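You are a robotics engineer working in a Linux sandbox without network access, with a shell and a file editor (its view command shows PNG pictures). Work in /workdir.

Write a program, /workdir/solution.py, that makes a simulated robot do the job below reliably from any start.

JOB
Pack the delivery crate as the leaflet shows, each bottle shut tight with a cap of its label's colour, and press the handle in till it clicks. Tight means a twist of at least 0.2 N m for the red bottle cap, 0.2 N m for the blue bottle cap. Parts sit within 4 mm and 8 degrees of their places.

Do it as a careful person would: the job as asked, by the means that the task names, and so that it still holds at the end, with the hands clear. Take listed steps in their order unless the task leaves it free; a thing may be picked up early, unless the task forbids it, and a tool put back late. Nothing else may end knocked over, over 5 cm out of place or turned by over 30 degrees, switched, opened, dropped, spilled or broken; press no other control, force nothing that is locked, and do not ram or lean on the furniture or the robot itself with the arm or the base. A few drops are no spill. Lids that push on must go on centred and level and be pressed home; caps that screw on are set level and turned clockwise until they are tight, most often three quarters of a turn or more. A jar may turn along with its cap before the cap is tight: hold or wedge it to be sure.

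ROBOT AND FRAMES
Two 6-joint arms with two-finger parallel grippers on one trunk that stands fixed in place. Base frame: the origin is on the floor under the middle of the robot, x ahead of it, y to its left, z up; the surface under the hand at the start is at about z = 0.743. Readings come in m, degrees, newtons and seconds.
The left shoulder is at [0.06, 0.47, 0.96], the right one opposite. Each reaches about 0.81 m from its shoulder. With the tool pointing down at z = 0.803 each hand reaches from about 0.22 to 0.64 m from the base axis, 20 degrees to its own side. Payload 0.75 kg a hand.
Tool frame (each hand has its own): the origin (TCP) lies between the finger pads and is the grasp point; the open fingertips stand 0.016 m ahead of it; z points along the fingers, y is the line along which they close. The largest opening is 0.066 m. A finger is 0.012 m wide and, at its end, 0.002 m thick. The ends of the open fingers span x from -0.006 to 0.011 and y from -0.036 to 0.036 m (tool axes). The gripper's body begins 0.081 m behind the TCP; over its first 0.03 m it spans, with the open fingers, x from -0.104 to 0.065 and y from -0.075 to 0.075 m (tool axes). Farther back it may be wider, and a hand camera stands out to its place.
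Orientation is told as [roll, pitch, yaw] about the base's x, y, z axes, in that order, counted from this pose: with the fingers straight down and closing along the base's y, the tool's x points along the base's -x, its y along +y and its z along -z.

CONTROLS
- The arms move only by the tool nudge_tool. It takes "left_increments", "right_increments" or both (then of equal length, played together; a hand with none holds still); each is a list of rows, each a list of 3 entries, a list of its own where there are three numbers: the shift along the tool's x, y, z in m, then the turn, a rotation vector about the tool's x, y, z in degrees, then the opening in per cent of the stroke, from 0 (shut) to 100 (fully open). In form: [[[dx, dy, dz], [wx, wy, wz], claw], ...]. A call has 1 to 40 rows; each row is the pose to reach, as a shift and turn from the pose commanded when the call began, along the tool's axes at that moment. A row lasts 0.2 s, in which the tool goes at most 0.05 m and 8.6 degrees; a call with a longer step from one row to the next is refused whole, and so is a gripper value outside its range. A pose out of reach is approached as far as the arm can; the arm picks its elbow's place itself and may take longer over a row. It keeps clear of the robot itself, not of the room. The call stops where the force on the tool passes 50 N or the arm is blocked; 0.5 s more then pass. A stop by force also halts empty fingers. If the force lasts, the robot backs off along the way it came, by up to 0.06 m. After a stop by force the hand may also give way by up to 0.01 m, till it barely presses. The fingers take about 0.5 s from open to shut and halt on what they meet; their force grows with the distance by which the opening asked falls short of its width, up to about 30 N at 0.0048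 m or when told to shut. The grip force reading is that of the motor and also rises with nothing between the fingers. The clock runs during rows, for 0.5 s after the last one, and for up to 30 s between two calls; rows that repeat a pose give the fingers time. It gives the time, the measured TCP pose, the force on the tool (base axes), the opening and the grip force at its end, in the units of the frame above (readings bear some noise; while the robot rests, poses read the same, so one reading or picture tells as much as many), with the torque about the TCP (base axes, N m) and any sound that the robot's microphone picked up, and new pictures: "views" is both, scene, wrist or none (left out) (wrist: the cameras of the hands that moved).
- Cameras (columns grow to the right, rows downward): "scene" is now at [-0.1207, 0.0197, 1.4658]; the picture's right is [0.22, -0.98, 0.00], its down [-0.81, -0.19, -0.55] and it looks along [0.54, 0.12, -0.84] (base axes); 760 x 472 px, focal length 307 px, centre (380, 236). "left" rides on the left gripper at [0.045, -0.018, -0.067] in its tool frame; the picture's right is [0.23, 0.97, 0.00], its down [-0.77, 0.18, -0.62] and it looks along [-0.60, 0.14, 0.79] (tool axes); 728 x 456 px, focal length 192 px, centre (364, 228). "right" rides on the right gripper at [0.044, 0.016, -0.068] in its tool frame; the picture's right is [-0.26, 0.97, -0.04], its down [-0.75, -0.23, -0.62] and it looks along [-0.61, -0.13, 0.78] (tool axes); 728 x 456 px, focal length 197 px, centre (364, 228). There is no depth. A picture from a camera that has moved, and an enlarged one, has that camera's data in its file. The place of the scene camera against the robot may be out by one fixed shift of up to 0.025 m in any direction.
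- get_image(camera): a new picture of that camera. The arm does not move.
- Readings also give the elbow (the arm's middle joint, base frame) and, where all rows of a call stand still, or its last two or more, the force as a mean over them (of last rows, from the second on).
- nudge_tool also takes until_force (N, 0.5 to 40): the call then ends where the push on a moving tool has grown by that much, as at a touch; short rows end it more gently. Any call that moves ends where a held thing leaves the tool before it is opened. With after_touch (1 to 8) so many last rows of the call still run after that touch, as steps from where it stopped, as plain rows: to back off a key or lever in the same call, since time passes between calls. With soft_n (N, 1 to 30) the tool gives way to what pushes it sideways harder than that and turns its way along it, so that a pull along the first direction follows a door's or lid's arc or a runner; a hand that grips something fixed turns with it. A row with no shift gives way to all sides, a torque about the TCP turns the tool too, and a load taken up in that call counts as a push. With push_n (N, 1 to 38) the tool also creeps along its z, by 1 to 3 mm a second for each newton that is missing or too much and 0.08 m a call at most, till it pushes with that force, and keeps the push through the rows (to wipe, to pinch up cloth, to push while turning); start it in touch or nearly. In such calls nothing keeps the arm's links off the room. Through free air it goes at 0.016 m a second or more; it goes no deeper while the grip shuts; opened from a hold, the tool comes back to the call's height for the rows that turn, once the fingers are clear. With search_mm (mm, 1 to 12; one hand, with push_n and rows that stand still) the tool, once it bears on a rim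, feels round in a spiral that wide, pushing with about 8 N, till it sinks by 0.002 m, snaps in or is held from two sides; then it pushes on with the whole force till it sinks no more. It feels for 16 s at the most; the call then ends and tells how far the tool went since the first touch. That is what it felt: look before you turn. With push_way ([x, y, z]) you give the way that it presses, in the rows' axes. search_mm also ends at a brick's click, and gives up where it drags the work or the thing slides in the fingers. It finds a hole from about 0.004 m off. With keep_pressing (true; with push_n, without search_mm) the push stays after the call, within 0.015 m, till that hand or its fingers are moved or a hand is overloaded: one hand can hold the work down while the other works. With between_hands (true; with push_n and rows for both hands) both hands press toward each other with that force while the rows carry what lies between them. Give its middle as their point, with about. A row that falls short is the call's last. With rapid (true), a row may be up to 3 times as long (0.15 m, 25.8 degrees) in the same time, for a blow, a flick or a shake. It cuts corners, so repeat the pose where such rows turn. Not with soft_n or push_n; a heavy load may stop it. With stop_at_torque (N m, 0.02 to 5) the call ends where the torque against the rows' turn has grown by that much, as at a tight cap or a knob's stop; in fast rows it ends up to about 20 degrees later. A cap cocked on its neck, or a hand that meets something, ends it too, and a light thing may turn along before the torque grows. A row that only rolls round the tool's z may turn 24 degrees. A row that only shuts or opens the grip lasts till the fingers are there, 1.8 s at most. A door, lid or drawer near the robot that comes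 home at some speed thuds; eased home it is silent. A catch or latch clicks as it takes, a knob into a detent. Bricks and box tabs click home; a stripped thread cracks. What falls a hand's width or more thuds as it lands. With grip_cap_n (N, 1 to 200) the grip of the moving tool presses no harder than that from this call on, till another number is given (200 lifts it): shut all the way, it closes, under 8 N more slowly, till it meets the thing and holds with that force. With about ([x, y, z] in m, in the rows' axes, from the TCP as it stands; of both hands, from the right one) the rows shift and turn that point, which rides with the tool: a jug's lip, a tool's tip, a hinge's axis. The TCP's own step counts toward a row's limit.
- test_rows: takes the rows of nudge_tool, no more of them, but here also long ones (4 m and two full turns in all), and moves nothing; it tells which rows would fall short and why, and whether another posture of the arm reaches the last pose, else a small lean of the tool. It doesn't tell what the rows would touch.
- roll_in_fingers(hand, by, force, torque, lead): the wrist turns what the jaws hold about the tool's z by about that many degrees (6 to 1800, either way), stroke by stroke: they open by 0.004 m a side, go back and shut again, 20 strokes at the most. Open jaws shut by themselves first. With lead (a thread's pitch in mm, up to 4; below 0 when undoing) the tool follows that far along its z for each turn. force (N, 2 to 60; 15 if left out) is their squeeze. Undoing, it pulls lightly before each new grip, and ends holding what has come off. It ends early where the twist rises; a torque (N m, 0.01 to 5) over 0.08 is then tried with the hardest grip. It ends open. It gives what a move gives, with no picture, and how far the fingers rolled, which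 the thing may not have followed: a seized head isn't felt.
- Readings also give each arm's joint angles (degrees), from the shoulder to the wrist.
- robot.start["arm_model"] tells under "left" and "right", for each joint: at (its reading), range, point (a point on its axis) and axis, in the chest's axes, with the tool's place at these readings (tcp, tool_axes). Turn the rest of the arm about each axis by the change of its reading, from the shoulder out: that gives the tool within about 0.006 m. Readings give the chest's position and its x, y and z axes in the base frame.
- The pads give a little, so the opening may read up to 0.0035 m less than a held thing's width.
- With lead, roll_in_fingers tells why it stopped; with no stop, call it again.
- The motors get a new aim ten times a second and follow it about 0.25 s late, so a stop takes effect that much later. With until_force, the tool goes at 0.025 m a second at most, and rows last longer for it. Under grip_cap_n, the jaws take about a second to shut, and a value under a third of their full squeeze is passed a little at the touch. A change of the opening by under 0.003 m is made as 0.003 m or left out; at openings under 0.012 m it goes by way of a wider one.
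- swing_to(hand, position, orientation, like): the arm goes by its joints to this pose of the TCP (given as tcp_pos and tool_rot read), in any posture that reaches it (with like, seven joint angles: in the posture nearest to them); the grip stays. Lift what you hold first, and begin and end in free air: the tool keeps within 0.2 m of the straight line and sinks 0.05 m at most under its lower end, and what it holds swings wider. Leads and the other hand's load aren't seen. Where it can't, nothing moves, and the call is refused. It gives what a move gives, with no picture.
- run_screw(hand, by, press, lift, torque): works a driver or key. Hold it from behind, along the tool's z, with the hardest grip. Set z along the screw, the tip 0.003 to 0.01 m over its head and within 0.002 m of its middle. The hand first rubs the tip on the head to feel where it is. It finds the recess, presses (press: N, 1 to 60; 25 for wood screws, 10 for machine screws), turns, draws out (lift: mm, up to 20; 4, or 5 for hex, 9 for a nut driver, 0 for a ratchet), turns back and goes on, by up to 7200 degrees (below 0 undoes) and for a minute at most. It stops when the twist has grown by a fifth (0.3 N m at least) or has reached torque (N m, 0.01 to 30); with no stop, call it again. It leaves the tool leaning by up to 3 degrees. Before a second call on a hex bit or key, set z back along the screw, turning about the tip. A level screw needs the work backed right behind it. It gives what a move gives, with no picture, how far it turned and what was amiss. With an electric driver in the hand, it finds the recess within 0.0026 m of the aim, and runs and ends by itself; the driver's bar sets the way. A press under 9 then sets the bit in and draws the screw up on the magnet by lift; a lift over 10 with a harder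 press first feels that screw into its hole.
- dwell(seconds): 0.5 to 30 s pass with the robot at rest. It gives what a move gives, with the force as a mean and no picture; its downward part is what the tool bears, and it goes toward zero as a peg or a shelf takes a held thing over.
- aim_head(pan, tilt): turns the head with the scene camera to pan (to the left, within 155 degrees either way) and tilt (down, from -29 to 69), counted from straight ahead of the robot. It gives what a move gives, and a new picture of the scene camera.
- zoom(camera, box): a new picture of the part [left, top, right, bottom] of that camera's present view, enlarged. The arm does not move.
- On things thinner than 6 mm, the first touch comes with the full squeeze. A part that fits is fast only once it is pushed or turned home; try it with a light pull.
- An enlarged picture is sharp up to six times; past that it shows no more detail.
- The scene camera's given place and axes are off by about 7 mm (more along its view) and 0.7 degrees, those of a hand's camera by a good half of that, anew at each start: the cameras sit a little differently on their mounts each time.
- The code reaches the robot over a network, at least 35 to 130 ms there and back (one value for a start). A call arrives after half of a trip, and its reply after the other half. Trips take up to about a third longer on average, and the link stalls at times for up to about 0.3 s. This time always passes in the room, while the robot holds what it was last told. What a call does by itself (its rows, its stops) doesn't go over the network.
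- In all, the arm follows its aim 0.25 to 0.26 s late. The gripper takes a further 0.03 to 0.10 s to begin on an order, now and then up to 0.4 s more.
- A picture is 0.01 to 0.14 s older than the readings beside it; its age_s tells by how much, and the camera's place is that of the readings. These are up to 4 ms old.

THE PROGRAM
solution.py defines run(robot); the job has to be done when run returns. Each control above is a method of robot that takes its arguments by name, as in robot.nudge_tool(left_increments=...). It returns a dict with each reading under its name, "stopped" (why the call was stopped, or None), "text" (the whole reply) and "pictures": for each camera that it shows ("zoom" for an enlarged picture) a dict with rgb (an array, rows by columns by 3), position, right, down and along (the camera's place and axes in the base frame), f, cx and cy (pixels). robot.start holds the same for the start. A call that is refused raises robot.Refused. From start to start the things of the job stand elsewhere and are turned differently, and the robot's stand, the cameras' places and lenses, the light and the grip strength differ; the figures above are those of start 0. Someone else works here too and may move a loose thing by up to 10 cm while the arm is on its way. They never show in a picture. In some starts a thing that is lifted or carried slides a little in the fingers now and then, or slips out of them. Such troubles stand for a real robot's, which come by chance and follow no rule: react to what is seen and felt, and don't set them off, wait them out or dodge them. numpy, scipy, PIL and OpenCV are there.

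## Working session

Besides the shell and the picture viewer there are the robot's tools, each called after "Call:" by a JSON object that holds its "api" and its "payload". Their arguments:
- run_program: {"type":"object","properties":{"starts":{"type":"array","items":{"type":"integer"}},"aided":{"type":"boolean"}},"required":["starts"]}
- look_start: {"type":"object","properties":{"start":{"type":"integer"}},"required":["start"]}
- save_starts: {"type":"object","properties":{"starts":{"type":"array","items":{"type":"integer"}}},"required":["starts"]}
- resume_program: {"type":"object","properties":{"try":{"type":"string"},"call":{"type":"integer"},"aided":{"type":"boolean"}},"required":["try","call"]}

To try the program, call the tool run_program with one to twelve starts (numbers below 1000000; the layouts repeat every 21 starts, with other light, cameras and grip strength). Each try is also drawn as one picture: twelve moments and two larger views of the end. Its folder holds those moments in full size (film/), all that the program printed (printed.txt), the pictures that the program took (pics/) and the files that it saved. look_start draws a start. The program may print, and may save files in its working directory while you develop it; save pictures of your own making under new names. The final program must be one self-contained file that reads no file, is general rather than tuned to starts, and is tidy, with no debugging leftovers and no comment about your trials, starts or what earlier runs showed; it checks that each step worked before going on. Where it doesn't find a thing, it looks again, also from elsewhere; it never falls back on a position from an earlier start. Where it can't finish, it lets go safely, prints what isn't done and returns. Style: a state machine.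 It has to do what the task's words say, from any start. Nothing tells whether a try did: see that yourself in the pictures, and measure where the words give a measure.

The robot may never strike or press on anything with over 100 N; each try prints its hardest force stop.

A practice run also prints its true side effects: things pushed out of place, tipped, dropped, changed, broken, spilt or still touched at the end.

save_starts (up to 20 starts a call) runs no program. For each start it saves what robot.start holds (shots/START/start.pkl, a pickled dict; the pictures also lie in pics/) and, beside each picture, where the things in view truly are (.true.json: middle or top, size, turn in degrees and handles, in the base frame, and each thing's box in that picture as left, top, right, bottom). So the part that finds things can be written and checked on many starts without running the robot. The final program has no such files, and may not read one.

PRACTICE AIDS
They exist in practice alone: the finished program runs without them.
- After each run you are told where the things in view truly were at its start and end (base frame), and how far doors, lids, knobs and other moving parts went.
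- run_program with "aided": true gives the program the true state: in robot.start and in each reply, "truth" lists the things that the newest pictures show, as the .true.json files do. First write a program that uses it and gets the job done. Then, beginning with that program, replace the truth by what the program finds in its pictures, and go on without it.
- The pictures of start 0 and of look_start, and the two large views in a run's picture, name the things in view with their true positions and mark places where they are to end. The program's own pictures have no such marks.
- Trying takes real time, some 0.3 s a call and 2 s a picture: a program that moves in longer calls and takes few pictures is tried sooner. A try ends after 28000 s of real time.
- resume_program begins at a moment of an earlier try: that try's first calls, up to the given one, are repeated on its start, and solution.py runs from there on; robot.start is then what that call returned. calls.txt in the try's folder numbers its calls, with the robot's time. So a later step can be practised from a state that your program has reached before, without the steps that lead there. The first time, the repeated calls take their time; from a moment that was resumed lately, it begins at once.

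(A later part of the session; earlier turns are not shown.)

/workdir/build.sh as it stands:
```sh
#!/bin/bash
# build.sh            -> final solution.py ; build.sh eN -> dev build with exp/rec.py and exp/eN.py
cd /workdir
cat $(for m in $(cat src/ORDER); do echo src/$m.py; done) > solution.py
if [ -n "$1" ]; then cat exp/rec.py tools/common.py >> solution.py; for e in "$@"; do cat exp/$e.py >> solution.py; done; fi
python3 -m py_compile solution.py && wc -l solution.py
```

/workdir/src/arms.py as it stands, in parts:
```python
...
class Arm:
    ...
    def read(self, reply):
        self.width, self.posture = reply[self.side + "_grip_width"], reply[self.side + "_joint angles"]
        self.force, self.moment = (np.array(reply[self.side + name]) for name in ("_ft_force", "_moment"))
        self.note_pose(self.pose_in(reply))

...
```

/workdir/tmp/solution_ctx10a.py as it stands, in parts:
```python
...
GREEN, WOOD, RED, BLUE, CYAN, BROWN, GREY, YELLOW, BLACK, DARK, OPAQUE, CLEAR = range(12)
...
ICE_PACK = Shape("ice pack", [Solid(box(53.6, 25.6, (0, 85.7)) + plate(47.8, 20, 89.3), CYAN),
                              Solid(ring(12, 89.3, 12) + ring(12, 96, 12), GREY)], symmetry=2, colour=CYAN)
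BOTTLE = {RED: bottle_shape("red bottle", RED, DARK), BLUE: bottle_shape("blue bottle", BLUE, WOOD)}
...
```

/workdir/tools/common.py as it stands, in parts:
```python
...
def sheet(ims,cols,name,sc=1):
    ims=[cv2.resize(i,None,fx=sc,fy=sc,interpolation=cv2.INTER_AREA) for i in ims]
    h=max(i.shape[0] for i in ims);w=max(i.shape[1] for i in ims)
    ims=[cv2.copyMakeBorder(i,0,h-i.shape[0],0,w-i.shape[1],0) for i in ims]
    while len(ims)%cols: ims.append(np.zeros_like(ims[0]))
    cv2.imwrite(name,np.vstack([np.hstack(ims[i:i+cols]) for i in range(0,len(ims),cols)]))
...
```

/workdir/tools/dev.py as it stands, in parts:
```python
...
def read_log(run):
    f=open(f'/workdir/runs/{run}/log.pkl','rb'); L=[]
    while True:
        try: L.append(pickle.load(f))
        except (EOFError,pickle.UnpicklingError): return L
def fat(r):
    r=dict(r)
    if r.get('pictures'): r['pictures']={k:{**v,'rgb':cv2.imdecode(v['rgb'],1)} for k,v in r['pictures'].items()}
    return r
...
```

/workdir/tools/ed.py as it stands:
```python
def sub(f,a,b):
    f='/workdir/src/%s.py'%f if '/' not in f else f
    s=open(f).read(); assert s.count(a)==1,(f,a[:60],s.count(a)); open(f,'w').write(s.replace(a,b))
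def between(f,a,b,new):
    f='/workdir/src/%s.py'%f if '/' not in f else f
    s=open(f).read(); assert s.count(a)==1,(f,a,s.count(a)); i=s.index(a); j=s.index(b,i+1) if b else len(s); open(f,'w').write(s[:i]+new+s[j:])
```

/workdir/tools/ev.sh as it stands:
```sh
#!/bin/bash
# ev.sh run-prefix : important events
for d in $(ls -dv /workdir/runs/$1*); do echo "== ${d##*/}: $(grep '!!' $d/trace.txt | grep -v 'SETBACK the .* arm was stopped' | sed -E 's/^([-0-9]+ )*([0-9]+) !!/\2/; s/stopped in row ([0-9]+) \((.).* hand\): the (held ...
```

```bash
cd /workdir/tools && cat > t84.py <<'E'
exec(open('/workdir/tools/dev.py').read())
run='050_start4208'; L=read_log(run)
for n in range(274,296):
    c,k,r=L[n]
    if c in('nudge_tool','swing_to'): print(n,c,len(k.get('left_increments',[])),r['time'],r['left_tcp_pos'],r['left_tool_rot'],r['left_ft_force'],r['left_joint angles'],r['text'][:150] if 'short' in r['text'] else '')
    if r.get('truth'): print('   ',n,[(t['name'][:5],t['centre']) for t in r['truth'] if t['name'] in('delivery crate','ice pack')])
ims=[]
for n in (278,279,280,285,286,287,296,297,298):
    for v in fat(L[n][2])['pictures'].values(): ims.append(v['rgb'][...,::-1])
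sheet(ims,3,'/workdir/tmp/p3.jpg',0.6)
E
python3 t84.py
```

```text
    274 [('ice p', [0.686, 0.198, 0.784]), ('ice p', [0.651, 0.297, 0.784]), ('deliv', [0.5, 0.077, 0.768])]
275 swing_to 0 350.8 [0.4405, 0.0984, 0.8352] [-3.5, -40.7, -5.7] [-0.8, -0.5, 0.3] [53.9, 31.0, 0.0, 100.9, -61.1, 30.4, 96.5] 
    275 [('ice p', [0.686, 0.198, 0.784]), ('ice p', [0.651, 0.297, 0.784]), ('deliv', [0.5, 0.077, 0.768])]
276 nudge_tool 9 353.2 [0.6616, 0.2101, 0.8644] [-0.8, -31.1, -20.3] [-5.9, 2.5, -0.4] [23.6, 48.1, 0.0, 57.4, -1.3, 43.4, 3.7] 
    276 [('ice p', [0.686, 0.198, 0.784]), ('ice p', [0.651, 0.297, 0.784]), ('deliv', [0.5, 0.077, 0.768])]
    277 [('ice p', [0.686, 0.198, 0.784]), ('ice p', [0.651, 0.297, 0.784]), ('deliv', [0.5, 0.077, 0.768])]
    278 [('ice p', [0.686, 0.198, 0.784]), ('ice p', [0.651, 0.297, 0.784]), ('deliv', [0.5, 0.077, 0.768])]
    279 [('ice p', [0.686, 0.198, 0.784]), ('ice p', [0.651, 0.297, 0.784]), ('deliv', [0.5, 0.077, 0.768])]
    280 [('ice p', [0.686, 0.198, 0.784]), ('ice p', [0.651, 0.297, 0.784]), ('deliv', [0.5, 0.077, 0.768])]
281 nudge_tool 7 357.0 [0.6839, 0.1972, 0.8208] [-0.4, -30.8, -20.6] [-7.0, 3.3, 1.2] [24.0, 58.8, 0.0, 45.1, -1.8, 45.3, 4.1] 
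    281 [('ice p', [0.686, 0.198, 0.784]), ('ice p', [0.651, 0.297, 0.784]), ('deliv', [0.5, 0.077, 0.768])]
282 nudge_tool 2 358.1 [0.6854, 0.1961, 0.8213] [0.2, -31.2, -21.2] [2.1, -0.6, 1.4] [24.1, 59.1, 0.0, 44.5, -2.4, 45.3, 4.1] 
    282 [('ice p', [0.688, 0.198, 0.784]), ('ice p', [0.651, 0.297, 0.784]), ('deliv', [0.5, 0.077, 0.768])]
283 nudge_tool 3 359.3 [0.6845, 0.1969, 0.8387] [0.3, -30.5, -21.2] [0.1, 0.7, -4.6] [24.1, 58.1, 0.0, 42.8, -2.4, 48.7, 4.1] 
    283 [('ice p', [0.687, 0.199, 0.801]), ('ice p', [0.651, 0.297, 0.784]), ('deliv', [0.5, 0.077, 0.768])]
    284 [('ice p', [0.687, 0.199, 0.801]), ('ice p', [0.651, 0.297, 0.784]), ('deliv', [0.5, 0.077, 0.768])]
    285 [('ice p', [0.687, 0.199, 0.801]), ('ice p', [0.651, 0.297, 0.784]), ('deliv', [0.5, 0.077, 0.768])]
    286 [('ice p', [0.687, 0.199, 0.801]), ('ice p', [0.651, 0.297, 0.784]), ('deliv', [0.5, 0.077, 0.768])]
    287 [('ice p', [0.687, 0.199, 0.801]), ('ice p', [0.651, 0.297, 0.784]), ('deliv', [0.5, 0.077, 0.768])]
288 nudge_tool 7 363.2 [0.6105, 0.1187, 0.8948] [-0.1, -29.9, -14.6] [7.0, -6.6, -1.4] [35.6, 48.1, 0.0, 51.0, -12.7, 53.4, 26.0] 
    288 [('ice p', [0.613, 0.122, 0.858]), ('ice p', [0.651, 0.297, 0.784]), ('deliv', [0.5, 0.077, 0.768])]
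289 nudge_tool 2 364.4 [0.6105, 0.1185, 0.8993] [-0.3, -30.2, -14.5] [5.0, -3.3, -1.3] [35.6, 47.6, 0.0, 51.2, -12.8, 53.3, 26.1] 
    289 [('ice p', [0.621, 0.162, 0.747]), ('ice p', [0.651, 0.297, 0.784]), ('deliv', [0.493, 0.077, 0.768])]
    290 [('ice p', [0.621, 0.162, 0.747]), ('ice p', [0.651, 0.297, 0.784]), ('deliv', [0.493, 0.077, 0.768])]
291 nudge_tool 2 367.2 [0.6119, 0.1181, 0.9004] [-0.4, -30.7, -14.4] [6.7, -5.8, -0.9] [35.6, 47.5, 0.0, 51.3, -12.9, 52.8, 26.3] 
    291 [('ice p', [0.621, 0.162, 0.747]), ('ice p', [0.651, 0.297, 0.784]), ('deliv', [0.493, 0.077, 0.768])]
292 nudge_tool 2 368.4 [0.6105, 0.1196, 0.8998] [-0.1, -30.3, -14.5] [0.9, -0.2, -1.3] [35.6, 47.5, 0.0, 51.4, -13.0, 53.3, 26.3] 
    292 [('ice p', [0.621, 0.162, 0.747]), ('ice p', [0.651, 0.297, 0.784]), ('deliv', [0.493, 0.077, 0.768])]
293 nudge_tool 3 369.5 [0.6023, 0.1224, 0.9148] [0.2, -30.3, -14.5] [6.3, -4.4, 0.4] [36.0, 44.5, 0.0, 54.1, -13.5, 53.7, 26.8] 
    293 [('ice p', [0.621, 0.162, 0.747]), ('ice p', [0.651, 0.297, 0.784]), ('deliv', [0.493, 0.077, 0.768])]
294 nudge_tool 19 374.0 [0.3399, 0.3892, 1.0879] [-0.2, -41.9, -60.0] [2.3, 0.4, 0.5] [-9.2, -27.0, 0.0, 120.4, 40.5, 73.9, -76.5] 
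    294 [('ice p', [0.621, 0.162, 0.747]), ('ice p', [0.651, 0.297, 0.784])]
295 nudge_tool 2 375.1 [0.3396, 0.3893, 1.0877] [-0.1, -41.8, -60.0] [3.7, 0.4, 1.7] [-9.2, -27.0, 0.0, 120.4, 40.5, 73.9, -76.5] 
    295 [('ice p', [0.621, 0.162, 0.747]), ('ice p', [0.651, 0.297, 0.784])]
```

View /workdir/tmp/p3.jpg

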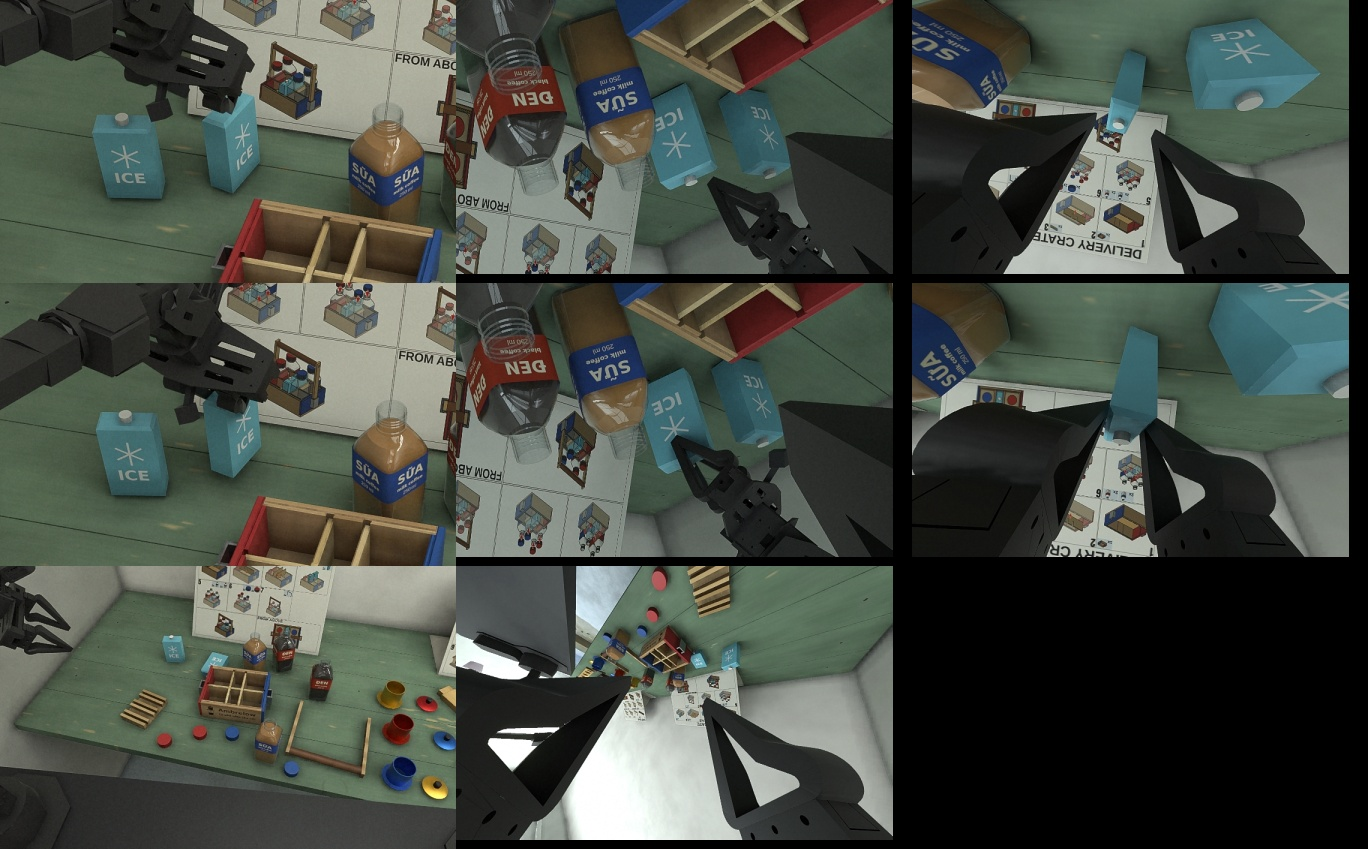

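```bash
cd /workdir && cat > tmp/edit.py <<'E'
from ed import *
sub('models','symmetry=2, colour=CYAN)','symmetry=2, colour=CYAN, mass=0.11)')
E
PYTHONPATH=tools python3 tmp/edit.py; cd tools; cat mc.py; cat dry.py; export OMP_NUM_THREADS=1; (timeout 560 python3 mc.py 0 21 10 > ../tmp/mc_a.txt 2>&1 & timeout 560 python3 mc.py 21 42 10 > ../tmp/mc_b.txt 2>&1; wait); cut -c1-200 ../tmp/mc_a.txt ../tmp/mc_b.txt
```

```text
# Monte Carlo dry runs of the planner: mc.py first last jitter_mm ; sample k uses layout k%21
exec(open('/workdir/tools/dev.py').read()); exec(open('/workdir/tools/dry.py').read())
LINK=np.load('/workdir/tmp/linkages.npy').reshape(-1,15)
def sample(k,jit):
    rnd=np.random.default_rng(k); job,_=load_state(f'/workdir/tmp/j{k%21}.pkl'); w=job.place
    for a in w.rig.arms: a.linkage.errors=rnd.normal(size=15)*LINK.std(0)*1.15; a.note_pose(forward(a.shoulder,a.home)[0])
    for t in w.things:
        if t.shape in (STAND,*DIVIDERS): continue
        T=t.T
        for _ in range(30):
            t.T=inverse(w.table.T)@nudged(pose(t.middle),rnd.normal(size=6)*sliding(jit*MM,jit*DEG*(.4 if t.shape in(CRATE,HANDLE) else 2)))@shifted(t.pose,-t.middle)
            far=min(norm((t.middle-a.shoulder)[:2]) for a in w.rig.arms)
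            if jit<2 or min(t.gap(o) for o in w.things if o is not t)>.015 and t.skin[:,0].min()>.19 and far<.73 and w.above_ground(t.skin).min()>-.002: break
            t.T=T
    return job
def dry(job,verbose=False):
    out=''
    while True:
        try:
            if job.plan().__name__!='approach': return out
            c=job.carry; r=dry_carry(job)
            if verbose or 'NOWAY' in r: out+=' | %s[%.0f]%s'%(short(c.thing),c.cost,r)
            if job.depth and job.seat.host:
                a,f,n=job.planner.stroke(c.thing); teleport(job,job.rig.other(a),job.rig.other(a).home); a.opening=a.width=CAP_OPENING
                P=c.thing.point(pinch_point(c.thing))+.025*Z; teleport(job,a,a.joints(pose(P)@f)); a.note_pose(forward(a.shoulder,a.joints(pose(P,rot(-Z*n*DEG*job.place.random.random()))@f))[0])
            if job.depth and job.seat.shape is HANDLE:
                a,T=job.planner.push(c.thing,Z*169.8*job.mm,.01); teleport(job,job.rig.other(a),job.rig.other(a).home); a.opening=a.width=.01
                teleport(job,a,a.joints(shifted(c.thing.pose@T,.02*Z))); teleport(job,a,a.home)
        except Setback as e: return out+' | FAIL %s %s'%(e,[t.middle[:2].round(2) for t in job.loose_things(job.seat.shape)])
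if __name__=='__main__':
    t0=time.time(); ks=range(int(sys.argv[1]),int(sys.argv[2]))
    for k in ks:
        out=dry(sample(k,float(sys.argv[3])),len(ks)==1)
        if out: print(k,'L%d'%(k%21),out,flush=True)
    print('done',len(ks),'%.0fs'%(time.time()-t0))
ROUTES=[]
def teleport(job,arm,q):
    P=job.planner.route(arm,q); ROUTES.extend([[(arm.tool(x)@arm.load.T) for x in [arm.q]+P]] if arm.load else []); arm.note_pose(forward(arm.shoulder,q)[0])
def dry_carry(job):
    c=job.carry; t=c.thing; out=''
    while c:
        arm=c.grip.arm; o=job.rig.other(arm); job.carry=c
        out+=' %s w%.0f t%.0f/%.0f>%s'%(arm.side[0],c.grip.width/MM,180-lean_of(t.pose@c.grip.T)/DEG,180-lean_of(c.goal.pose@c.grip.T)/DEG,'air' if c.onward else 'SEAT' if job.depth else 'table%.0f'%(lean_of(c.goal.pose)/DEG))
        try:
            if not o.load and not o.at_home: teleport(job,o,o.home)
            arm.opening=arm.width=c.grip.opening; teleport(job,arm,arm.joints(backed_off(t.pose@c.grip.T,STANDOFF)))
            arm.note_pose(forward(arm.shoulder,arm.joints(t.pose@c.grip.T))[0]); arm.opening=0; arm.width=c.grip.width; t.put(t.pose@c.grip.T@inverse(c.grip.held),arm.hand); arm.load=t
            if o.load:
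                o.load=None; o.opening=o.width=o.width+.02; o.note_pose(forward(o.shoulder,o.joints(backed_off(o.hand.T,STANDOFF)))[0]); teleport(job,o,o.home)
            else:
                t0=arm.torques(arm.q)[1]; ps=job.planner.lift_off(arm); d=norm((ps[-1]-arm.hand.T)[:2,3]); arm.note_pose(forward(arm.shoulder,arm.joints(ps[-1]))[0])
                if t0>7.6: out+=' TAU %.1f>%.1f(%.0f)'%(t0,arm.torques(arm.q)[1],d/MM)
            teleport(job,arm,arm.joints(job.hand_at(0 if c.onward else job.hover)))
        except Setback as e: out+=' NOWAY(load %s)'%bool(arm.load); arm.load=t; o.load=None; t.T=inverse(c.grip.held)
        arm.note_pose(forward(arm.shoulder,arm.joints(job.hand_at(0)))[0])
        last,c=c,c.onward
    t.put(last.goal.pose,last.goal.parent); arm.load=None; arm.opening=arm.width=arm.width+.012; arm.note_pose(forward(arm.shoulder,arm.joints(backed_off(arm.hand.T,STANDOFF)))[0])
    if job.depth: job.seat.thing,job.seat.done=t,True
    return out
Workplace.glance=lambda w:[]; Workplace.take_stock=lambda w,v:0
```

```bash
cd /workdir && ./build.sh trace e11 && cat exp/e11.py && rm -rf runs/050*/pics && cd tools && export OMP_NUM_THREADS=1 && (nohup nice -n 19 python3 mc.py 0 63 10 > ../tmp/mc_a.txt 2>&1 &)
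```

```text
2594 solution.py
def run(robot):
    R=Rec(robot); job=Job(R); instrument(R,job,pics=False); drive(R,job)
```

Call:
{"api": "run_program", "payload": {"starts": [5250,5252,5253,5255,5259,5260,5265,5269], "aided": true}}

```text
start 5250: the program ran to its end; ended at 1319 s after 1163 calls; force stops 0; side effects: none; picture: runs/051_start5250/film.png
truly, at the start (base frame, m): long divider middle [0.394, 0.233, 0.775], turned -102.0 degrees; short divider middle [0.354, 0.241, 0.775], turned 78.0 degrees; ice pack middle [0.482, 0.371, 0.792], turned -169.0 degrees; short divider middle [0.314, 0.249, 0.775], turned -102.0 degrees; ice pack middle [0.618, 0.081, 0.792], turned -132.0 degrees; black coffee bottle middle [0.655, 0.202, 0.814], turned -157.0 degrees; black coffee bottle middle [0.603, 0.273, 0.814], turned -136.0 degrees; milk coffee bottle middle [0.663, -0.086, 0.814], turned 57.0 degrees; milk coffee bottle middle [0.534, -0.224, 0.814], turned 103.0 degrees; red bottle cap middle [0.541, 0.193, 0.752], turned -50.0 degrees; red bottle cap middle [0.357, 0.447, 0.752], turned -148.0 degrees; blue bottle cap middle [0.37, -0.092, 0.752], turned -2.0 degrees; blue bottle cap middle [0.345, -0.036, 0.752], turned -106.0 degrees; carrying handle middle [0.393, -0.231, 0.754], turned -95.0 degrees; delivery crate middle [0.481, 0.056, 0.777], turned -91.0 degrees; slotted stand middle [0.354, 0.241, 0.754], turned -102.0 degrees
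truly, at the end (base frame, m): long divider middle [0.481, 0.056, 0.779], turned -92.0 degrees; short divider middle [0.481, 0.039, 0.779], turned 178.0 degrees; ice pack middle [0.513, 0.056, 0.803], turned -92.0 degrees; short divider middle [0.481, 0.073, 0.779], turned 178.0 degrees; ice pack middle [0.45, 0.056, 0.803], turned -92.0 degrees; black coffee bottle middle [0.451, 0.106, 0.824], turned 175.0 degrees; black coffee bottle middle [0.515, 0.104, 0.824], turned 176.0 degrees; milk coffee bottle middle [0.448, 0.008, 0.824], turned 86.0 degrees; milk coffee bottle middle [0.512, 0.006, 0.824], turned 86.0 degrees; red bottle cap middle [0.515, 0.104, 0.889], turned -88.0 degrees; red bottle cap middle [0.451, 0.106, 0.889], turned -147.0 degrees; blue bottle cap middle [0.448, 0.008, 0.889], turned -114.0 degrees; blue bottle cap middle [0.512, 0.006, 0.889], turned 171.0 degrees; carrying handle middle [0.481, 0.056, 0.86], turned 88.0 degrees; blue drip filter middle [0.316, -0.397, 0.773], turned -96.0 degrees; red drip filter middle [0.436, -0.393, 0.773], turned -91.0 degrees
the blue cap is tight at 0.48 N m
the blue cap is tight at 0.60 N m
the red cap is tight at 0.53 N m
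the red cap is tight at 0.52 N m
bring: the right arm was stopped: stopped in row 4 (right hand): the held thing left the tool; the commanded pose is now the measured one
the handle has clicked in
the crate is packed

start 5252: the program ran to its end; ended at 1138 s after 1047 calls; force stops 0; side effects: none; picture: runs/051_start5252/film.png
truly, at the start (base frame, m): long divider middle [0.355, 0.268, 0.769], turned 87.0 degrees; short divider middle [0.317, 0.271, 0.769], turned 87.0 degrees; ice pack middle [0.544, 0.387, 0.785], turned -99.0 degrees; short divider middle [0.279, 0.273, 0.769], turned 87.0 degrees; ice pack middle [0.642, 0.066, 0.785], turned -136.0 degrees; black coffee bottle middle [0.633, -0.105, 0.805], turned 142.0 degrees; black coffee bottle middle [0.595, -0.194, 0.805], turned 6.0 degrees; milk coffee bottle middle [0.441, 0.278, 0.805], turned 54.0 degrees; milk coffee bottle middle [0.604, 0.181, 0.805], turned -160.0 degrees; red bottle cap middle [0.615, 0.26, 0.748], turned 143.0 degrees; red bottle cap middle [0.302, 0.143, 0.748], turned 77.0 degrees; blue bottle cap middle [0.308, -0.097, 0.748], turned 83.0 degrees; blue bottle cap middle [0.585, 0.319, 0.748], turned 152.0 degrees; carrying handle middle [0.43, -0.118, 0.749], turned -80.0 degrees; slotted stand middle [0.317, 0.271, 0.749], turned -93.0 degrees; delivery crate middle [0.491, 0.123, 0.771], turned -78.0 degrees
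truly, at the end (base frame, m): long divider middle [0.494, 0.124, 0.773], turned -82.0 degrees; short divider middle [0.497, 0.109, 0.773], turned 9.0 degrees; ice pack middle [0.522, 0.128, 0.795], turned -81.0 degrees; short divider middle [0.492, 0.14, 0.773], turned 9.0 degrees; ice pack middle [0.464, 0.12, 0.795], turned -81.0 degrees; black coffee bottle middle [0.458, 0.165, 0.815], turned -175.0 degrees; black coffee bottle middle [0.516, 0.174, 0.815], turned 99.0 degrees; milk coffee bottle middle [0.529, 0.084, 0.815], turned 97.0 degrees; milk coffee bottle middle [0.47, 0.075, 0.815], turned -172.0 degrees; red bottle cap middle [0.458, 0.165, 0.875], turned 26.0 degrees; red bottle cap middle [0.516, 0.174, 0.875], turned 56.0 degrees; blue bottle cap middle [0.47, 0.075, 0.875], turned 18.0 degrees; blue bottle cap middle [0.529, 0.084, 0.875], turned 53.0 degrees; carrying handle middle [0.363, 0.007, 0.749], turned -36.0 degrees; delivery crate middle [0.493, 0.124, 0.771], turned -81.0 degrees; blue drip filter middle [0.381, -0.298, 0.769], turned -116.0 degrees
the blue cap is tight at 0.67 N m
the blue cap is tight at 0.70 N m
the red cap is tight at 0.68 N m
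the red cap is tight at 0.60 N m
grasp: the fingers missed the handle
recover: there is no place to put the handle down
recover: there is no place to put the handle down
recover: there is no place to put the handle down
recover: there is no place to put the handle down
recover: there is no place to put the handle down
recover: there is no place to put the handle down
recover: there is no place to put the handle down
recover: there is no place to put the handle down
not done: handle

start 5253: the program ran to its end; ended at 1031 s after 930 calls; force stops 0; side effects: none; picture: runs/051_start5253/film.png
truly, at the start (base frame, m): long divider middle [0.355, 0.293, 0.77], turned 79.0 degrees; short divider middle [0.316, 0.301, 0.77], turned 79.0 degrees; ice pack middle [0.47, 0.313, 0.787], turned -149.0 degrees; short divider middle [0.278, 0.309, 0.77], turned -101.0 degrees; ice pack middle [0.527, 0.448, 0.787], turned 4.0 degrees; black coffee bottle middle [0.463, -0.052, 0.808], turned -69.0 degrees; black coffee bottle middle [0.615, -0.177, 0.808], turned 80.0 degrees; milk coffee bottle middle [0.309, 0.004, 0.808], turned -90.0 degrees; milk coffee bottle middle [0.595, 0.062, 0.808], turned 12.0 degrees; red bottle cap middle [0.246, -0.008, 0.748], turned -90.0 degrees; red bottle cap middle [0.252, 0.063, 0.748], turned -83.0 degrees; blue bottle cap middle [0.266, 0.194, 0.748], turned -89.0 degrees; blue bottle cap middle [0.406, 0.389, 0.748], turned -165.0 degrees; carrying handle middle [0.312, -0.161, 0.75], turned -92.0 degrees; slotted stand middle [0.316, 0.301, 0.75], turned -101.0 degrees; delivery crate middle [0.46, 0.152, 0.772], turned -43.0 degrees
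truly, at the end (base frame, m): short divider middle [0.472, 0.141, 0.774], turned -133.0 degrees; ice pack middle [0.481, 0.174, 0.797], turned -43.0 degrees; ice pack middle [0.439, 0.13, 0.797], turned 137.0 degrees; black coffee bottle middle [0.446, 0.207, 0.818], turned -135.0 degrees; black coffee bottle middle [0.404, 0.162, 0.818], turned 134.0 degrees; milk coffee bottle middle [0.515, 0.142, 0.818], turned -43.0 degrees; milk coffee bottle middle [0.473, 0.098, 0.818], turned 45.0 degrees; red bottle cap middle [0.404, 0.162, 0.881], turned -89.0 degrees; red bottle cap middle [0.446, 0.207, 0.881], turned -95.0 degrees; blue bottle cap middle [0.473, 0.098, 0.881], turned -43.0 degrees; blue bottle cap middle [0.515, 0.142, 0.881], turned 19.0 degrees; carrying handle middle [0.46, 0.153, 0.852], turned 137.0 degrees; red drip filter middle [0.388, -0.344, 0.771], turned -89.0 degrees; blue drip filter middle [0.248, -0.362, 0.771], turned -94.0 degrees; gold filter lid middle [0.3, -0.446, 0.754], turned -89.0 degrees; blue filter lid middle [0.413, -0.445, 0.754], turned -62.0 degrees
the blue cap is tight at 0.58 N m
the blue cap is tight at 0.71 N m
the red cap is tight at 0.89 N m
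the red cap is tight at 0.91 N m
the handle has clicked in
the crate is packed

start 5255: the program ran to its end; ended at 1171 s after 1033 calls; force stops 0; side effects: none; picture: runs/051_start5255/film.png
truly, at the start (base frame, m): long divider middle [0.379, 0.267, 0.764], turned 85.0 degrees; short divider middle [0.337, 0.271, 0.764], turned 85.0 degrees; ice pack middle [0.59, 0.318, 0.782], turned -164.0 degrees; short divider middle [0.314, 0.27, 0.764], turned 88.0 degrees; ice pack middle [0.564, -0.221, 0.782], turned -56.0 degrees; black coffee bottle middle [0.585, 0.203, 0.804], turned 44.0 degrees; black coffee bottle middle [0.534, -0.327, 0.804], turned -178.0 degrees; milk coffee bottle middle [0.566, -0.117, 0.804], turned -174.0 degrees; milk coffee bottle middle [0.573, 0.016, 0.804], turned -156.0 degrees; red bottle cap middle [0.314, 0.109, 0.741], turned -34.0 degrees; red bottle cap middle [0.313, -0.03, 0.741], turned 25.0 degrees; blue bottle cap middle [0.488, 0.183, 0.741], turned 7.0 degrees; blue bottle cap middle [0.28, 0.155, 0.741], turned -165.0 degrees; carrying handle middle [0.326, -0.205, 0.742], turned -95.0 degrees; slotted stand middle [0.337, 0.271, 0.742], turned -95.0 degrees; delivery crate middle [0.439, 0.031, 0.767], turned -95.0 degrees
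truly, at the end (base frame, m): short divider middle [0.437, 0.012, 0.769], turned 173.0 degrees; ice pack middle [0.471, 0.026, 0.793], turned -96.0 degrees; short divider middle [0.441, 0.047, 0.769], turned -7.0 degrees; ice pack middle [0.406, 0.034, 0.793], turned -98.0 degrees; black coffee bottle middle [0.477, 0.076, 0.815], turned -8.0 degrees; black coffee bottle middle [0.412, 0.083, 0.815], turned -100.0 degrees; milk coffee bottle middle [0.466, -0.024, 0.815], turned 172.0 degrees; milk coffee bottle middle [0.401, -0.016, 0.815], turned 170.0 degrees; red bottle cap middle [0.477, 0.076, 0.881], turned -78.0 degrees; red bottle cap middle [0.412, 0.083, 0.881], turned -35.0 degrees; blue bottle cap middle [0.466, -0.024, 0.881], turned -7.0 degrees; blue bottle cap middle [0.401, -0.016, 0.881], turned 43.0 degrees; carrying handle middle [0.439, 0.03, 0.851], turned 83.0 degrees; red drip filter middle [0.39, -0.404, 0.762], turned -72.0 degrees; blue drip filter middle [0.232, -0.365, 0.762], turned -120.0 degrees; slotted stand middle [0.335, 0.272, 0.742], turned -94.0 degrees
the blue cap is tight at 0.73 N m
the red cap is tight at 0.61 N m
the blue cap is tight at 0.89 N m
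the red cap is tight at 0.89 N m
the handle has clicked in
the crate is packed

start 5259: the program ran to its end; ended at 1469 s after 1279 calls; force stops 0; side effects: none; picture: runs/051_start5259/film.png
truly, at the start (base frame, m): long divider middle [0.508, 0.28, 0.779], turned 110.0 degrees; short divider middle [0.486, 0.264, 0.779], turned 110.0 degrees; ice pack middle [0.616, -0.28, 0.796], turned 140.0 degrees; short divider middle [0.43, 0.252, 0.779], turned 110.0 degrees; ice pack middle [0.677, 0.131, 0.796], turned 12.0 degrees; black coffee bottle middle [0.633, 0.331, 0.818], turned -135.0 degrees; black coffee bottle middle [0.544, -0.205, 0.818], turned 70.0 degrees; milk coffee bottle middle [0.638, -0.018, 0.818], turned 159.0 degrees; milk coffee bottle middle [0.508, -0.352, 0.818], turned -94.0 degrees; red bottle cap middle [0.598, -0.133, 0.755], turned -120.0 degrees; red bottle cap middle [0.338, 0.014, 0.755], turned -139.0 degrees; blue bottle cap middle [0.326, -0.109, 0.755], turned 119.0 degrees; blue bottle cap middle [0.341, 0.094, 0.755], turned -101.0 degrees; carrying handle middle [0.377, -0.265, 0.757], turned -95.0 degrees; delivery crate middle [0.494, 0.051, 0.781], turned -113.0 degrees; slotted stand middle [0.469, 0.266, 0.757], turned -70.0 degrees
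truly, at the end (base frame, m): ice pack middle [0.525, 0.036, 0.806], turned -115.0 degrees; ice pack middle [0.468, 0.062, 0.806], turned 66.0 degrees; black coffee bottle middle [0.546, 0.079, 0.828], turned -117.0 degrees; black coffee bottle middle [0.488, 0.106, 0.828], turned 152.0 degrees; milk coffee bottle middle [0.447, 0.017, 0.828], turned 152.0 degrees; milk coffee bottle middle [0.505, -0.01, 0.828], turned -117.0 degrees; red bottle cap middle [0.488, 0.106, 0.893], turned 146.0 degrees; red bottle cap middle [0.546, 0.079, 0.893], turned -154.0 degrees; blue bottle cap middle [0.505, -0.01, 0.893], turned -33.0 degrees; blue bottle cap middle [0.447, 0.017, 0.893], turned -118.0 degrees; carrying handle middle [0.496, 0.048, 0.864], turned 65.0 degrees; blue drip filter middle [0.281, -0.432, 0.775], turned -113.0 degrees; red drip filter middle [0.409, -0.444, 0.775], turned -96.0 degrees; gold filter lid middle [0.289, -0.523, 0.761], turned -60.0 degrees; blue filter lid middle [0.411, -0.57, 0.761], turned -74.0 degrees; slotted stand middle [0.467, 0.265, 0.757], turned -70.0 degrees
the blue cap is tight at 0.87 N m
the red cap is tight at 0.60 N m
the blue cap is tight at 0.87 N m
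the red cap is tight at 1.22 N m
press: the handle did not click
press: the handle did not click
press: the handle did not click
press: the handle did not click
press: the handle did not click
press: the handle did not click
not done: handle

start 5260: the program ran to its end; ended at 1556 s after 1379 calls; force stops 0; side effects: none; picture: runs/051_start5260/film.png
truly, at the start (base frame, m): long divider middle [0.411, 0.226, 0.764], turned 107.0 degrees; short divider middle [0.371, 0.214, 0.764], turned 107.0 degrees; ice pack middle [0.539, -0.298, 0.782], turned 54.0 degrees; short divider middle [0.331, 0.202, 0.764], turned 107.0 degrees; ice pack middle [0.66, -0.049, 0.782], turned -20.0 degrees; black coffee bottle middle [0.679, 0.2, 0.804], turned 3.0 degrees; black coffee bottle middle [0.655, -0.159, 0.804], turned -79.0 degrees; milk coffee bottle middle [0.656, -0.295, 0.804], turned 8.0 degrees; milk coffee bottle middle [0.527, 0.285, 0.804], turned -117.0 degrees; red bottle cap middle [0.517, 0.175, 0.74], turned -152.0 degrees; red bottle cap middle [0.324, 0.03, 0.74], turned -179.0 degrees; blue bottle cap middle [0.369, -0.098, 0.74], turned -91.0 degrees; blue bottle cap middle [0.51, -0.133, 0.74], turned 111.0 degrees; carrying handle middle [0.392, -0.264, 0.742], turned -85.0 degrees; slotted stand middle [0.371, 0.214, 0.742], turned -73.0 degrees; delivery crate middle [0.527, 0.018, 0.766], turned -117.0 degrees
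truly, at the end (base frame, m): ice pack middle [0.559, 0.009, 0.792], turned 52.0 degrees; ice pack middle [0.509, 0.05, 0.792], turned 52.0 degrees; black coffee bottle middle [0.539, 0.089, 0.814], turned -42.0 degrees; black coffee bottle middle [0.59, 0.049, 0.814], turned 49.0 degrees; milk coffee bottle middle [0.528, -0.029, 0.814], turned 51.0 degrees; milk coffee bottle middle [0.477, 0.011, 0.814], turned 138.0 degrees; red bottle cap middle [0.539, 0.089, 0.88], turned 81.0 degrees; red bottle cap middle [0.59, 0.049, 0.88], turned 97.0 degrees; blue bottle cap middle [0.528, -0.029, 0.88], turned 176.0 degrees; blue bottle cap middle [0.477, 0.011, 0.88], turned -15.0 degrees; carrying handle middle [0.533, 0.03, 0.85], turned -129.0 degrees; blue drip filter middle [0.337, -0.426, 0.76], turned -92.0 degrees; red drip filter middle [0.442, -0.43, 0.76], turned -92.0 degrees; gold filter lid middle [0.295, -0.542, 0.746], turned -145.0 degrees; blue filter lid middle [0.468, -0.524, 0.746], turned -129.0 degrees; slotted stand middle [0.369, 0.214, 0.742], turned -73.0 degrees
grasp: the left arm was stopped: stopped in row 3 (left hand): the held thing left the tool; the commanded pose is now the measured one
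bring: the right arm was stopped: stopped in row 9 (right hand): the held thing left the tool; the commanded pose is now the measured one
the red cap is tight at 0.59 N m
the blue cap is tight at 0.70 N m
the blue cap is tight at 0.71 N m
the red cap is tight at 0.60 N m
grasp: the right arm was stopped: stopped in row 3 (right hand): the held thing left the tool; the commanded pose is now the measured one
the handle has clicked in
the crate is packed

start 5265: the program ran to its end; ended at 1441 s after 1275 calls; force stops 0; side effects: none; picture: runs/051_start5265/film.png
truly, at the start (base frame, m): long divider middle [0.41, 0.238, 0.761], turned 88.0 degrees; short divider middle [0.371, 0.239, 0.761], turned 88.0 degrees; ice pack middle [0.539, -0.347, 0.778], turned -9.0 degrees; short divider middle [0.35, 0.234, 0.761], turned 87.0 degrees; ice pack middle [0.627, 0.14, 0.778], turned -99.0 degrees; black coffee bottle middle [0.667, -0.078, 0.799], turned 154.0 degrees; black coffee bottle middle [0.541, 0.283, 0.799], turned -87.0 degrees; milk coffee bottle middle [0.544, -0.231, 0.799], turned 58.0 degrees; milk coffee bottle middle [0.386, -0.125, 0.799], turned -148.0 degrees; red bottle cap middle [0.564, 0.165, 0.739], turned -8.0 degrees; red bottle cap middle [0.336, 0.112, 0.739], turned 114.0 degrees; blue bottle cap middle [0.379, 0.034, 0.739], turned -123.0 degrees; blue bottle cap middle [0.327, -0.026, 0.739], turned 20.0 degrees; carrying handle middle [0.363, -0.281, 0.74], turned -96.0 degrees; delivery crate middle [0.516, 0.005, 0.763], turned -127.0 degrees; slotted stand middle [0.371, 0.239, 0.74], turned -92.0 degrees
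truly, at the end (base frame, m): ice pack middle [0.492, 0.023, 0.788], turned 53.0 degrees; ice pack middle [0.542, -0.014, 0.788], turned -127.0 degrees; black coffee bottle middle [0.521, 0.062, 0.809], turned 141.0 degrees; black coffee bottle middle [0.57, 0.024, 0.809], turned -39.0 degrees; milk coffee bottle middle [0.512, -0.051, 0.809], turned 51.0 degrees; milk coffee bottle middle [0.464, -0.014, 0.809], turned -131.0 degrees; red bottle cap middle [0.521, 0.062, 0.871], turned -169.0 degrees; red bottle cap middle [0.57, 0.024, 0.871], turned 58.0 degrees; blue bottle cap middle [0.464, -0.014, 0.871], turned 119.0 degrees; blue bottle cap middle [0.512, -0.051, 0.871], turned 158.0 degrees; carrying handle middle [0.516, 0.005, 0.843], turned 53.0 degrees; blue drip filter middle [0.31, -0.444, 0.762], turned -96.0 degrees; red drip filter middle [0.459, -0.468, 0.762], turned -104.0 degrees; gold filter lid middle [0.364, -0.539, 0.745], turned -112.0 degrees; slotted stand middle [0.37, 0.239, 0.74], turned -91.0 degrees; blue filter lid middle [0.434, -0.6, 0.745], turned -102.0 degrees
the red cap is tight at 0.54 N m
the red cap is tight at 0.62 N m
the blue cap is tight at 0.60 N m
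the blue cap is tight at 0.52 N m
the handle has clicked in
the crate is packed

start 5269: the program ran to its end; ended at 1318 s after 1076 calls; force stops 0; side effects: none; picture: runs/051_start5269/film.png
truly, at the start (base frame, m): long divider middle [0.505, 0.209, 0.773], turned -132.0 degrees; short divider middle [0.473, 0.238, 0.773], turned 48.0 degrees; ice pack middle [0.621, 0.016, 0.792], turned 31.0 degrees; short divider middle [0.442, 0.267, 0.773], turned 48.0 degrees; ice pack middle [0.601, -0.13, 0.792], turned 178.0 degrees; black coffee bottle middle [0.622, 0.194, 0.814], turned -117.0 degrees; black coffee bottle middle [0.514, -0.301, 0.814], turned 50.0 degrees; milk coffee bottle middle [0.656, -0.326, 0.814], turned -49.0 degrees; milk coffee bottle middle [0.693, 0.088, 0.814], turned -83.0 degrees; red bottle cap middle [0.304, -0.052, 0.749], turned 68.0 degrees; red bottle cap middle [0.282, 0.053, 0.749], turned 155.0 degrees; blue bottle cap middle [0.371, 0.142, 0.749], turned -7.0 degrees; blue bottle cap middle [0.235, -0.189, 0.749], turned -3.0 degrees; carrying handle middle [0.36, -0.279, 0.751], turned -104.0 degrees; gold drip filter middle [0.446, -0.479, 0.77], turned -128.0 degrees; red drip filter middle [0.32, -0.44, 0.77], turned -103.0 degrees
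truly, at the end (base frame, m): long divider middle [0.437, -0.04, 0.778], turned 84.0 degrees; short divider middle [0.435, -0.057, 0.778], turned 174.0 degrees; ice pack middle [0.404, -0.036, 0.802], turned 84.0 degrees; short divider middle [0.438, -0.022, 0.778], turned 174.0 degrees; ice pack middle [0.47, -0.042, 0.802], turned 84.0 degrees; black coffee bottle middle [0.475, 0.008, 0.825], turned -97.0 degrees; black coffee bottle middle [0.409, 0.015, 0.825], turned 81.0 degrees; milk coffee bottle middle [0.465, -0.094, 0.825], turned -8.0 degrees; milk coffee bottle middle [0.399, -0.087, 0.825], turned -99.0 degrees; red bottle cap middle [0.409, 0.015, 0.893], turned -59.0 degrees; red bottle cap middle [0.475, 0.008, 0.893], turned 105.0 degrees; blue bottle cap middle [0.399, -0.087, 0.893], turned -73.0 degrees; blue bottle cap middle [0.465, -0.094, 0.893], turned 140.0 degrees; carrying handle middle [0.436, -0.04, 0.862], turned 85.0 degrees; red drip filter middle [0.32, -0.44, 0.77], turned -103.0 degrees; blue drip filter middle [0.218, -0.416, 0.77], turned -103.0 degrees
the red cap is tight at 0.62 N m
the red cap is tight at 1.16 N m
the blue cap is tight at 1.07 N m
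the blue cap is tight at 0.77 N m
the handle has clicked in
the crate is packed
```

```bash
cd /workdir; cat tmp/mc_a.txt; tools/ev.sh 051 | cut -c1-300; grep -n "APPROACH.* H " runs/051_start5252/trace.txt runs/051_start5259/trace.txt; tail -n 50 runs/051_start5252/trace.txt | head -24 | cut -c1-150; echo; awk '/APPROACH.* H /{f=1} f' runs/051_start5259/trace.txt | head -75 | cut -c1-150; sed -n '175,246p' src/arms.py
```

```text
== 051_start5250: 113 shifted RB [4 1.7 0]|158 shifted SD [-3.2 1 0]|204 shifted RB [-3.4 3.5 0]|204 shifted RB [2.5 -1.7 0]|1056 held thing left r4|1073 found H [388 -228 755] lean 90 |1142 snap |1163 end 2301s cpu 305s 367 MB undone 0|
== 051_start5252: 979 SB fingers missed the handle|988 SBre is no place to put the handle down|993 SBre is no place to put the handle down|998 SBre is no place to put the handle down|1003 SBre is no place to put the handle down|1008 SBre is no place to put the handle down|1013 SBre is no place to pu
== 051_start5253: 909 snap |930 end 1735s cpu 241s 329 MB undone 0|
== 051_start5255: 1012 snap |1033 end 1982s cpu 276s 361 MB undone 0|
== 051_start5259: 219 shifted IP [-1.2 -3 0]|1152 SB handle did not click|1174 SB handle did not click|1196 SB handle did not click|1218 SB handle did not click|1240 SB handle did not click|1262 SB handle did not click|1279 end 2215s cpu 272s 315 MB undone 1|
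== 051_start5260: 65 held thing left r3|83 found LD [416 220 765] lean 0 |160 shifted RB [-3.9 -0.2 0]|277 thud held thing left r9|296 found IP [563 -249 784] lean 0 |1266 held thing left r3|1283 found H [395 -267 743] lean 90 |1358 snap |1379 end 2394s cpu 354s 464 MB undone 0|
== 051_start5265: 1254 snap |1275 end 2324s cpu 296s 316 MB undone 0|
== 051_start5269: 57 shifted RB [0.2 -3.6 0]|1055 snap |1076 end 2150s cpu 289s 348 MB undone 0|
runs/051_start5252/trace.txt:379:956 APPROACH right H cost 5.3 open 44 tilt 0 39 air
runs/051_start5252/trace.txt:386:972 APPROACH left H cost 0 open 43 tilt 46 18 (0, 0, 27.5)
runs/051_start5259/trace.txt:413:1074 APPROACH right H cost 5.4 open 45 tilt 0 38 air
runs/051_start5259/trace.txt:420:1090 APPROACH left H cost 0 open 44 tilt 28 30 (0, 0, 27.5)
941 move err [-0.1 1.3 1.8 -0.1 0.2 1.4] F [-5 3 14] w 32.3
63 945 fit 0.94 ok off [2.1 -2.1 -3.6 0 0 -0.1]
951 fit 0.97 ok off [1.9 -2.3 -3.4 0 0 -0.1]
952 PLAN
956 APPROACH right H cost 5.3 open 44 tilt 0 39 air
964 fit 0.70 
964 GRASP
966 shut 6.7
971 fit 0.75 
971 BRING
972 move off [1.9 -1.5 0.2 -0.1 0.1 0] F [-1 0 -3] w 6.7
972 APPROACH left H cost 0 open 43 tilt 46 18 (0, 0, 27.5)
977 fit 0.58 ok 
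977 GRASP
979 shut 0
979 !! SETBACK the fingers missed the handle
979 RECOVER
984 shut 6.7
988 fit 0.70 ok 
988 !! SETBACK there is no place to put the handle down
988 RECOVER
989 shut 6.7
993 fit 0.72 ok H[-0.2 -0.2 -1.2 -0.1 0.1 0] 
993 !! SETBACK there is no place to put the handle down

1074 APPROACH right H cost 5.4 open 45 tilt 0 38 air
1082 fit 0.89 ok 
1082 GRASP
1084 shut 7.2
1089 fit 0.98 ok 
1089 BRING
1090 move off [-0.4 -2.4 -1.3 0 0.3 -0.3] F [-4 -5 -4] w 7.2
1090 APPROACH left H cost 0 open 44 tilt 28 30 (0, 0, 27.5)
1095 fit 0.98 ok 
1095 GRASP
1097 shut 17.6
1106 fit 0.98 ok H[0.8 -0.1 -1.1 0.2 0 -0.2] 
1106 BRING
1107 move off [1.9 0.2 51.9 0.4 -0.3 -0.1] F [5 -6 0] w 17.4
1107 ENTER
1111 fit 0.97 ok off [1.2 0.7 52.1 0.5 -0.3 0.1]
1112 move off [-0.8 -0.7 48.6 0.2 0 0] F [5 -5 0] w 17.4
1113 move off [-0.8 0.4 41.4 0.3 -0.1 -0.3] F [5 -6 1] w 17.4
1114 move off [-0.3 -0.7 25.9 -0.1 0.1 -0.3] F [1 -1 1] w 17.4
1118 fit 0.97 ok off [-0.6 -0.5 25.4 0 0.1 -0.2]
1118 SINK
1119 move off [-0.3 -0.6 11.5 0 -0.1 -0.3] F [1 -1 0] w 17.4
1120 move off [0.6 -0.9 0.1 -0.1 0 0.1] F [-1 1 2] w 17.4
1121 move off [0.5 -1.4 -0.3 -0.2 0 0] F [-1 1 7] w 17.4
1125 fit 0.96 ok off [-0.2 -0.5 -0.7 0 0.1 0.1]
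1125 RELEASE
1132 fit 0.97 ok H[0.2 -0.3 -1.0 0 0 0] off [0.2 -0.3 -1.0 0 0 0]
1132 PLAN
1132 PRESS
1135 move err [-2.2 3.9 -1.4 0.1 0.1 0.4] F [-4 -6 -1] w 9.2
1139 fit 0.96 ok off [0.1 -0.4 -1.0 0 0 -0.1]
1152 !! SETBACK the handle did not click
1152 RECOVER
1156 PLAN
1156 PRESS
1157 move err [-3.6 4.3 -0.1 0.1 0.2 0.3] F [-5 -6 -1] w 10.4
1161 fit 0.96 ok off [0.1 -0.5 -1.1 0 0 -0.1]
1163 move err [0.3 0.6 3.9 0.6 -0.4 0] F [4 6 5] w 10.6
1174 !! SETBACK the handle did not click
1174 RECOVER
1178 PLAN
1178 PRESS
1183 fit 0.96 ok off [0.1 -0.5 -1.0 0 0 -0.1]
1185 move err [0.6 1.5 4.2 0.3 -0.3 0.1] F [1 1 3] w 10.4
1196 !! SETBACK the handle did not click
1196 RECOVER
1200 PLAN
1200 PRESS
1201 move err [-5.4 2.5 0.1 -0.1 0.2 0.4] F [-6 -6 -1] w 9.2
1205 fit 0.97 ok off [0.1 -0.6 -1.1 0 0 -0.1]
1207 move err [1.1 2.1 3.8 0.7 -0.4 -0.2] F [5 6 5] w 9.6
1218 !! SETBACK the handle did not click
1218 RECOVER
1222 PLAN
1222 PRESS
1223 move err [-1.3 4.2 -0.1 -0.1 0.2 0.3] F [-5 -5 -2] w 10.0
1227 fit 0.96 ok off [0.1 -0.4 -1.0 0 0 -0.1]
1240 !! SETBACK the handle did not click
1240 RECOVER
1244 PLAN
1244 PRESS
1249 fit 0.97 ok off [0.1 -0.4 -1.0 0 0 -0.1]
1262 !! SETBACK the handle did not click
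1262 RECOVER
1266 PLAN
1266 INSPECT
1270 fit 0.98 
1273 fit 0.97 
1276 fit 1.00 
1279 fit 0.98 
1279 REPORT
1279 !! end 2215s cpu 272s 315 MB undone 1
        if self.commanded is None:
            self.relax()
        self.send([self.commanded] * 2)
        return self.width

    def lean(self, force):
        self.press = force
        self.send([self.aim(self.q, 0, force)] * 2)


class Rig:
    """The robot: its two arms and three cameras."""

    def __init__(self, robot):
        self.robot = robot
        self.left, self.right = self.arms = [Arm(self, side, robot.start) for side in ("left", "right")]
        self.platform = Body(PLATFORM, np.eye(4))
        self.lenses = dict(robot.start["pictures"])
        self.head = Frame(camera_pose(self.lenses["scene"]))
        self.gains = dict.fromkeys(self.lenses, np.ones(3))
        self.settled, self.clicked = True, False

    def call(self, control, **arguments):
        try:
            reply = getattr(self.robot, control)(**arguments)
        except self.robot.Refused as refusal:
            raise Setback(f"{control} was refused: {refusal}") from refusal
        self.settled = control not in ("nudge_tool", "swing_to", "aim_head")
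        self.clicked |= any(sound in str(reply.get("heard")) for sound in ("snap", "click"))
        if "left_tcp_pos" in reply:
            for arm in self.arms:
                arm.read(reply)
        return reply

    def other(self, arm):
        return self.right if arm is self.left else self.left

    def parts(self):
        return self.left.parts() + self.right.parts() + [self.platform]

    def aim_head(self, pan, tilt):
        self.lenses["scene"] = self.call("aim_head", pan=pan, tilt=tilt)["pictures"]["scene"]
        self.head = Frame(camera_pose(self.lenses["scene"]))

    def eye(self, arm):
        return arm.eye if arm else self.head

    def shoot(self, arm=None, box=None):
        """A new picture from an arm's camera, else the scene camera's; of a part of its view, if a box is given."""
        camera = arm.side if arm else "scene"
        if not self.settled:
            self.call("dwell", seconds=0.5)
        if box is None:
            data = self.call("get_image", camera=camera)["pictures"][camera]
        else:
            data = self.call("zoom", camera=camera, box=[int(v) for v in box])["pictures"]["zoom"]
        if arm:
            arm.note_pose(camera_pose(data) @ inverse(arm.told_mount))
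        return Picture(data, self.eye(arm), self.gains[camera], self.parts())

    def balance(self, arm, table):
        camera = arm.side if arm else "scene"
        self.gains[camera] = self.gains[camera] * self.shoot(arm).colour_cast(table)

    def box_around(self, points, arm=None, most=6.0):
        """The part of a camera's view that holds these points."""
        lens = self.lenses[arm.side if arm else "scene"]
        size, local = np.array(lens["rgb"].shape[1::-1]), apply(inverse(self.eye(arm).pose), points)
        pixels = np.clip(size / 2 + lens["f"] * local[:, :2] / np.maximum(local[:, 2:], 1e-3), 0, size)
        half = size / 2 * np.clip((np.ptp(pixels, axis=0) / size).max(), 1 / most, 1)
        middle = np.clip((pixels.min(0) + pixels.max(0)) / 2, half, size - half)
        return np.r_[middle - half, middle + half]
```

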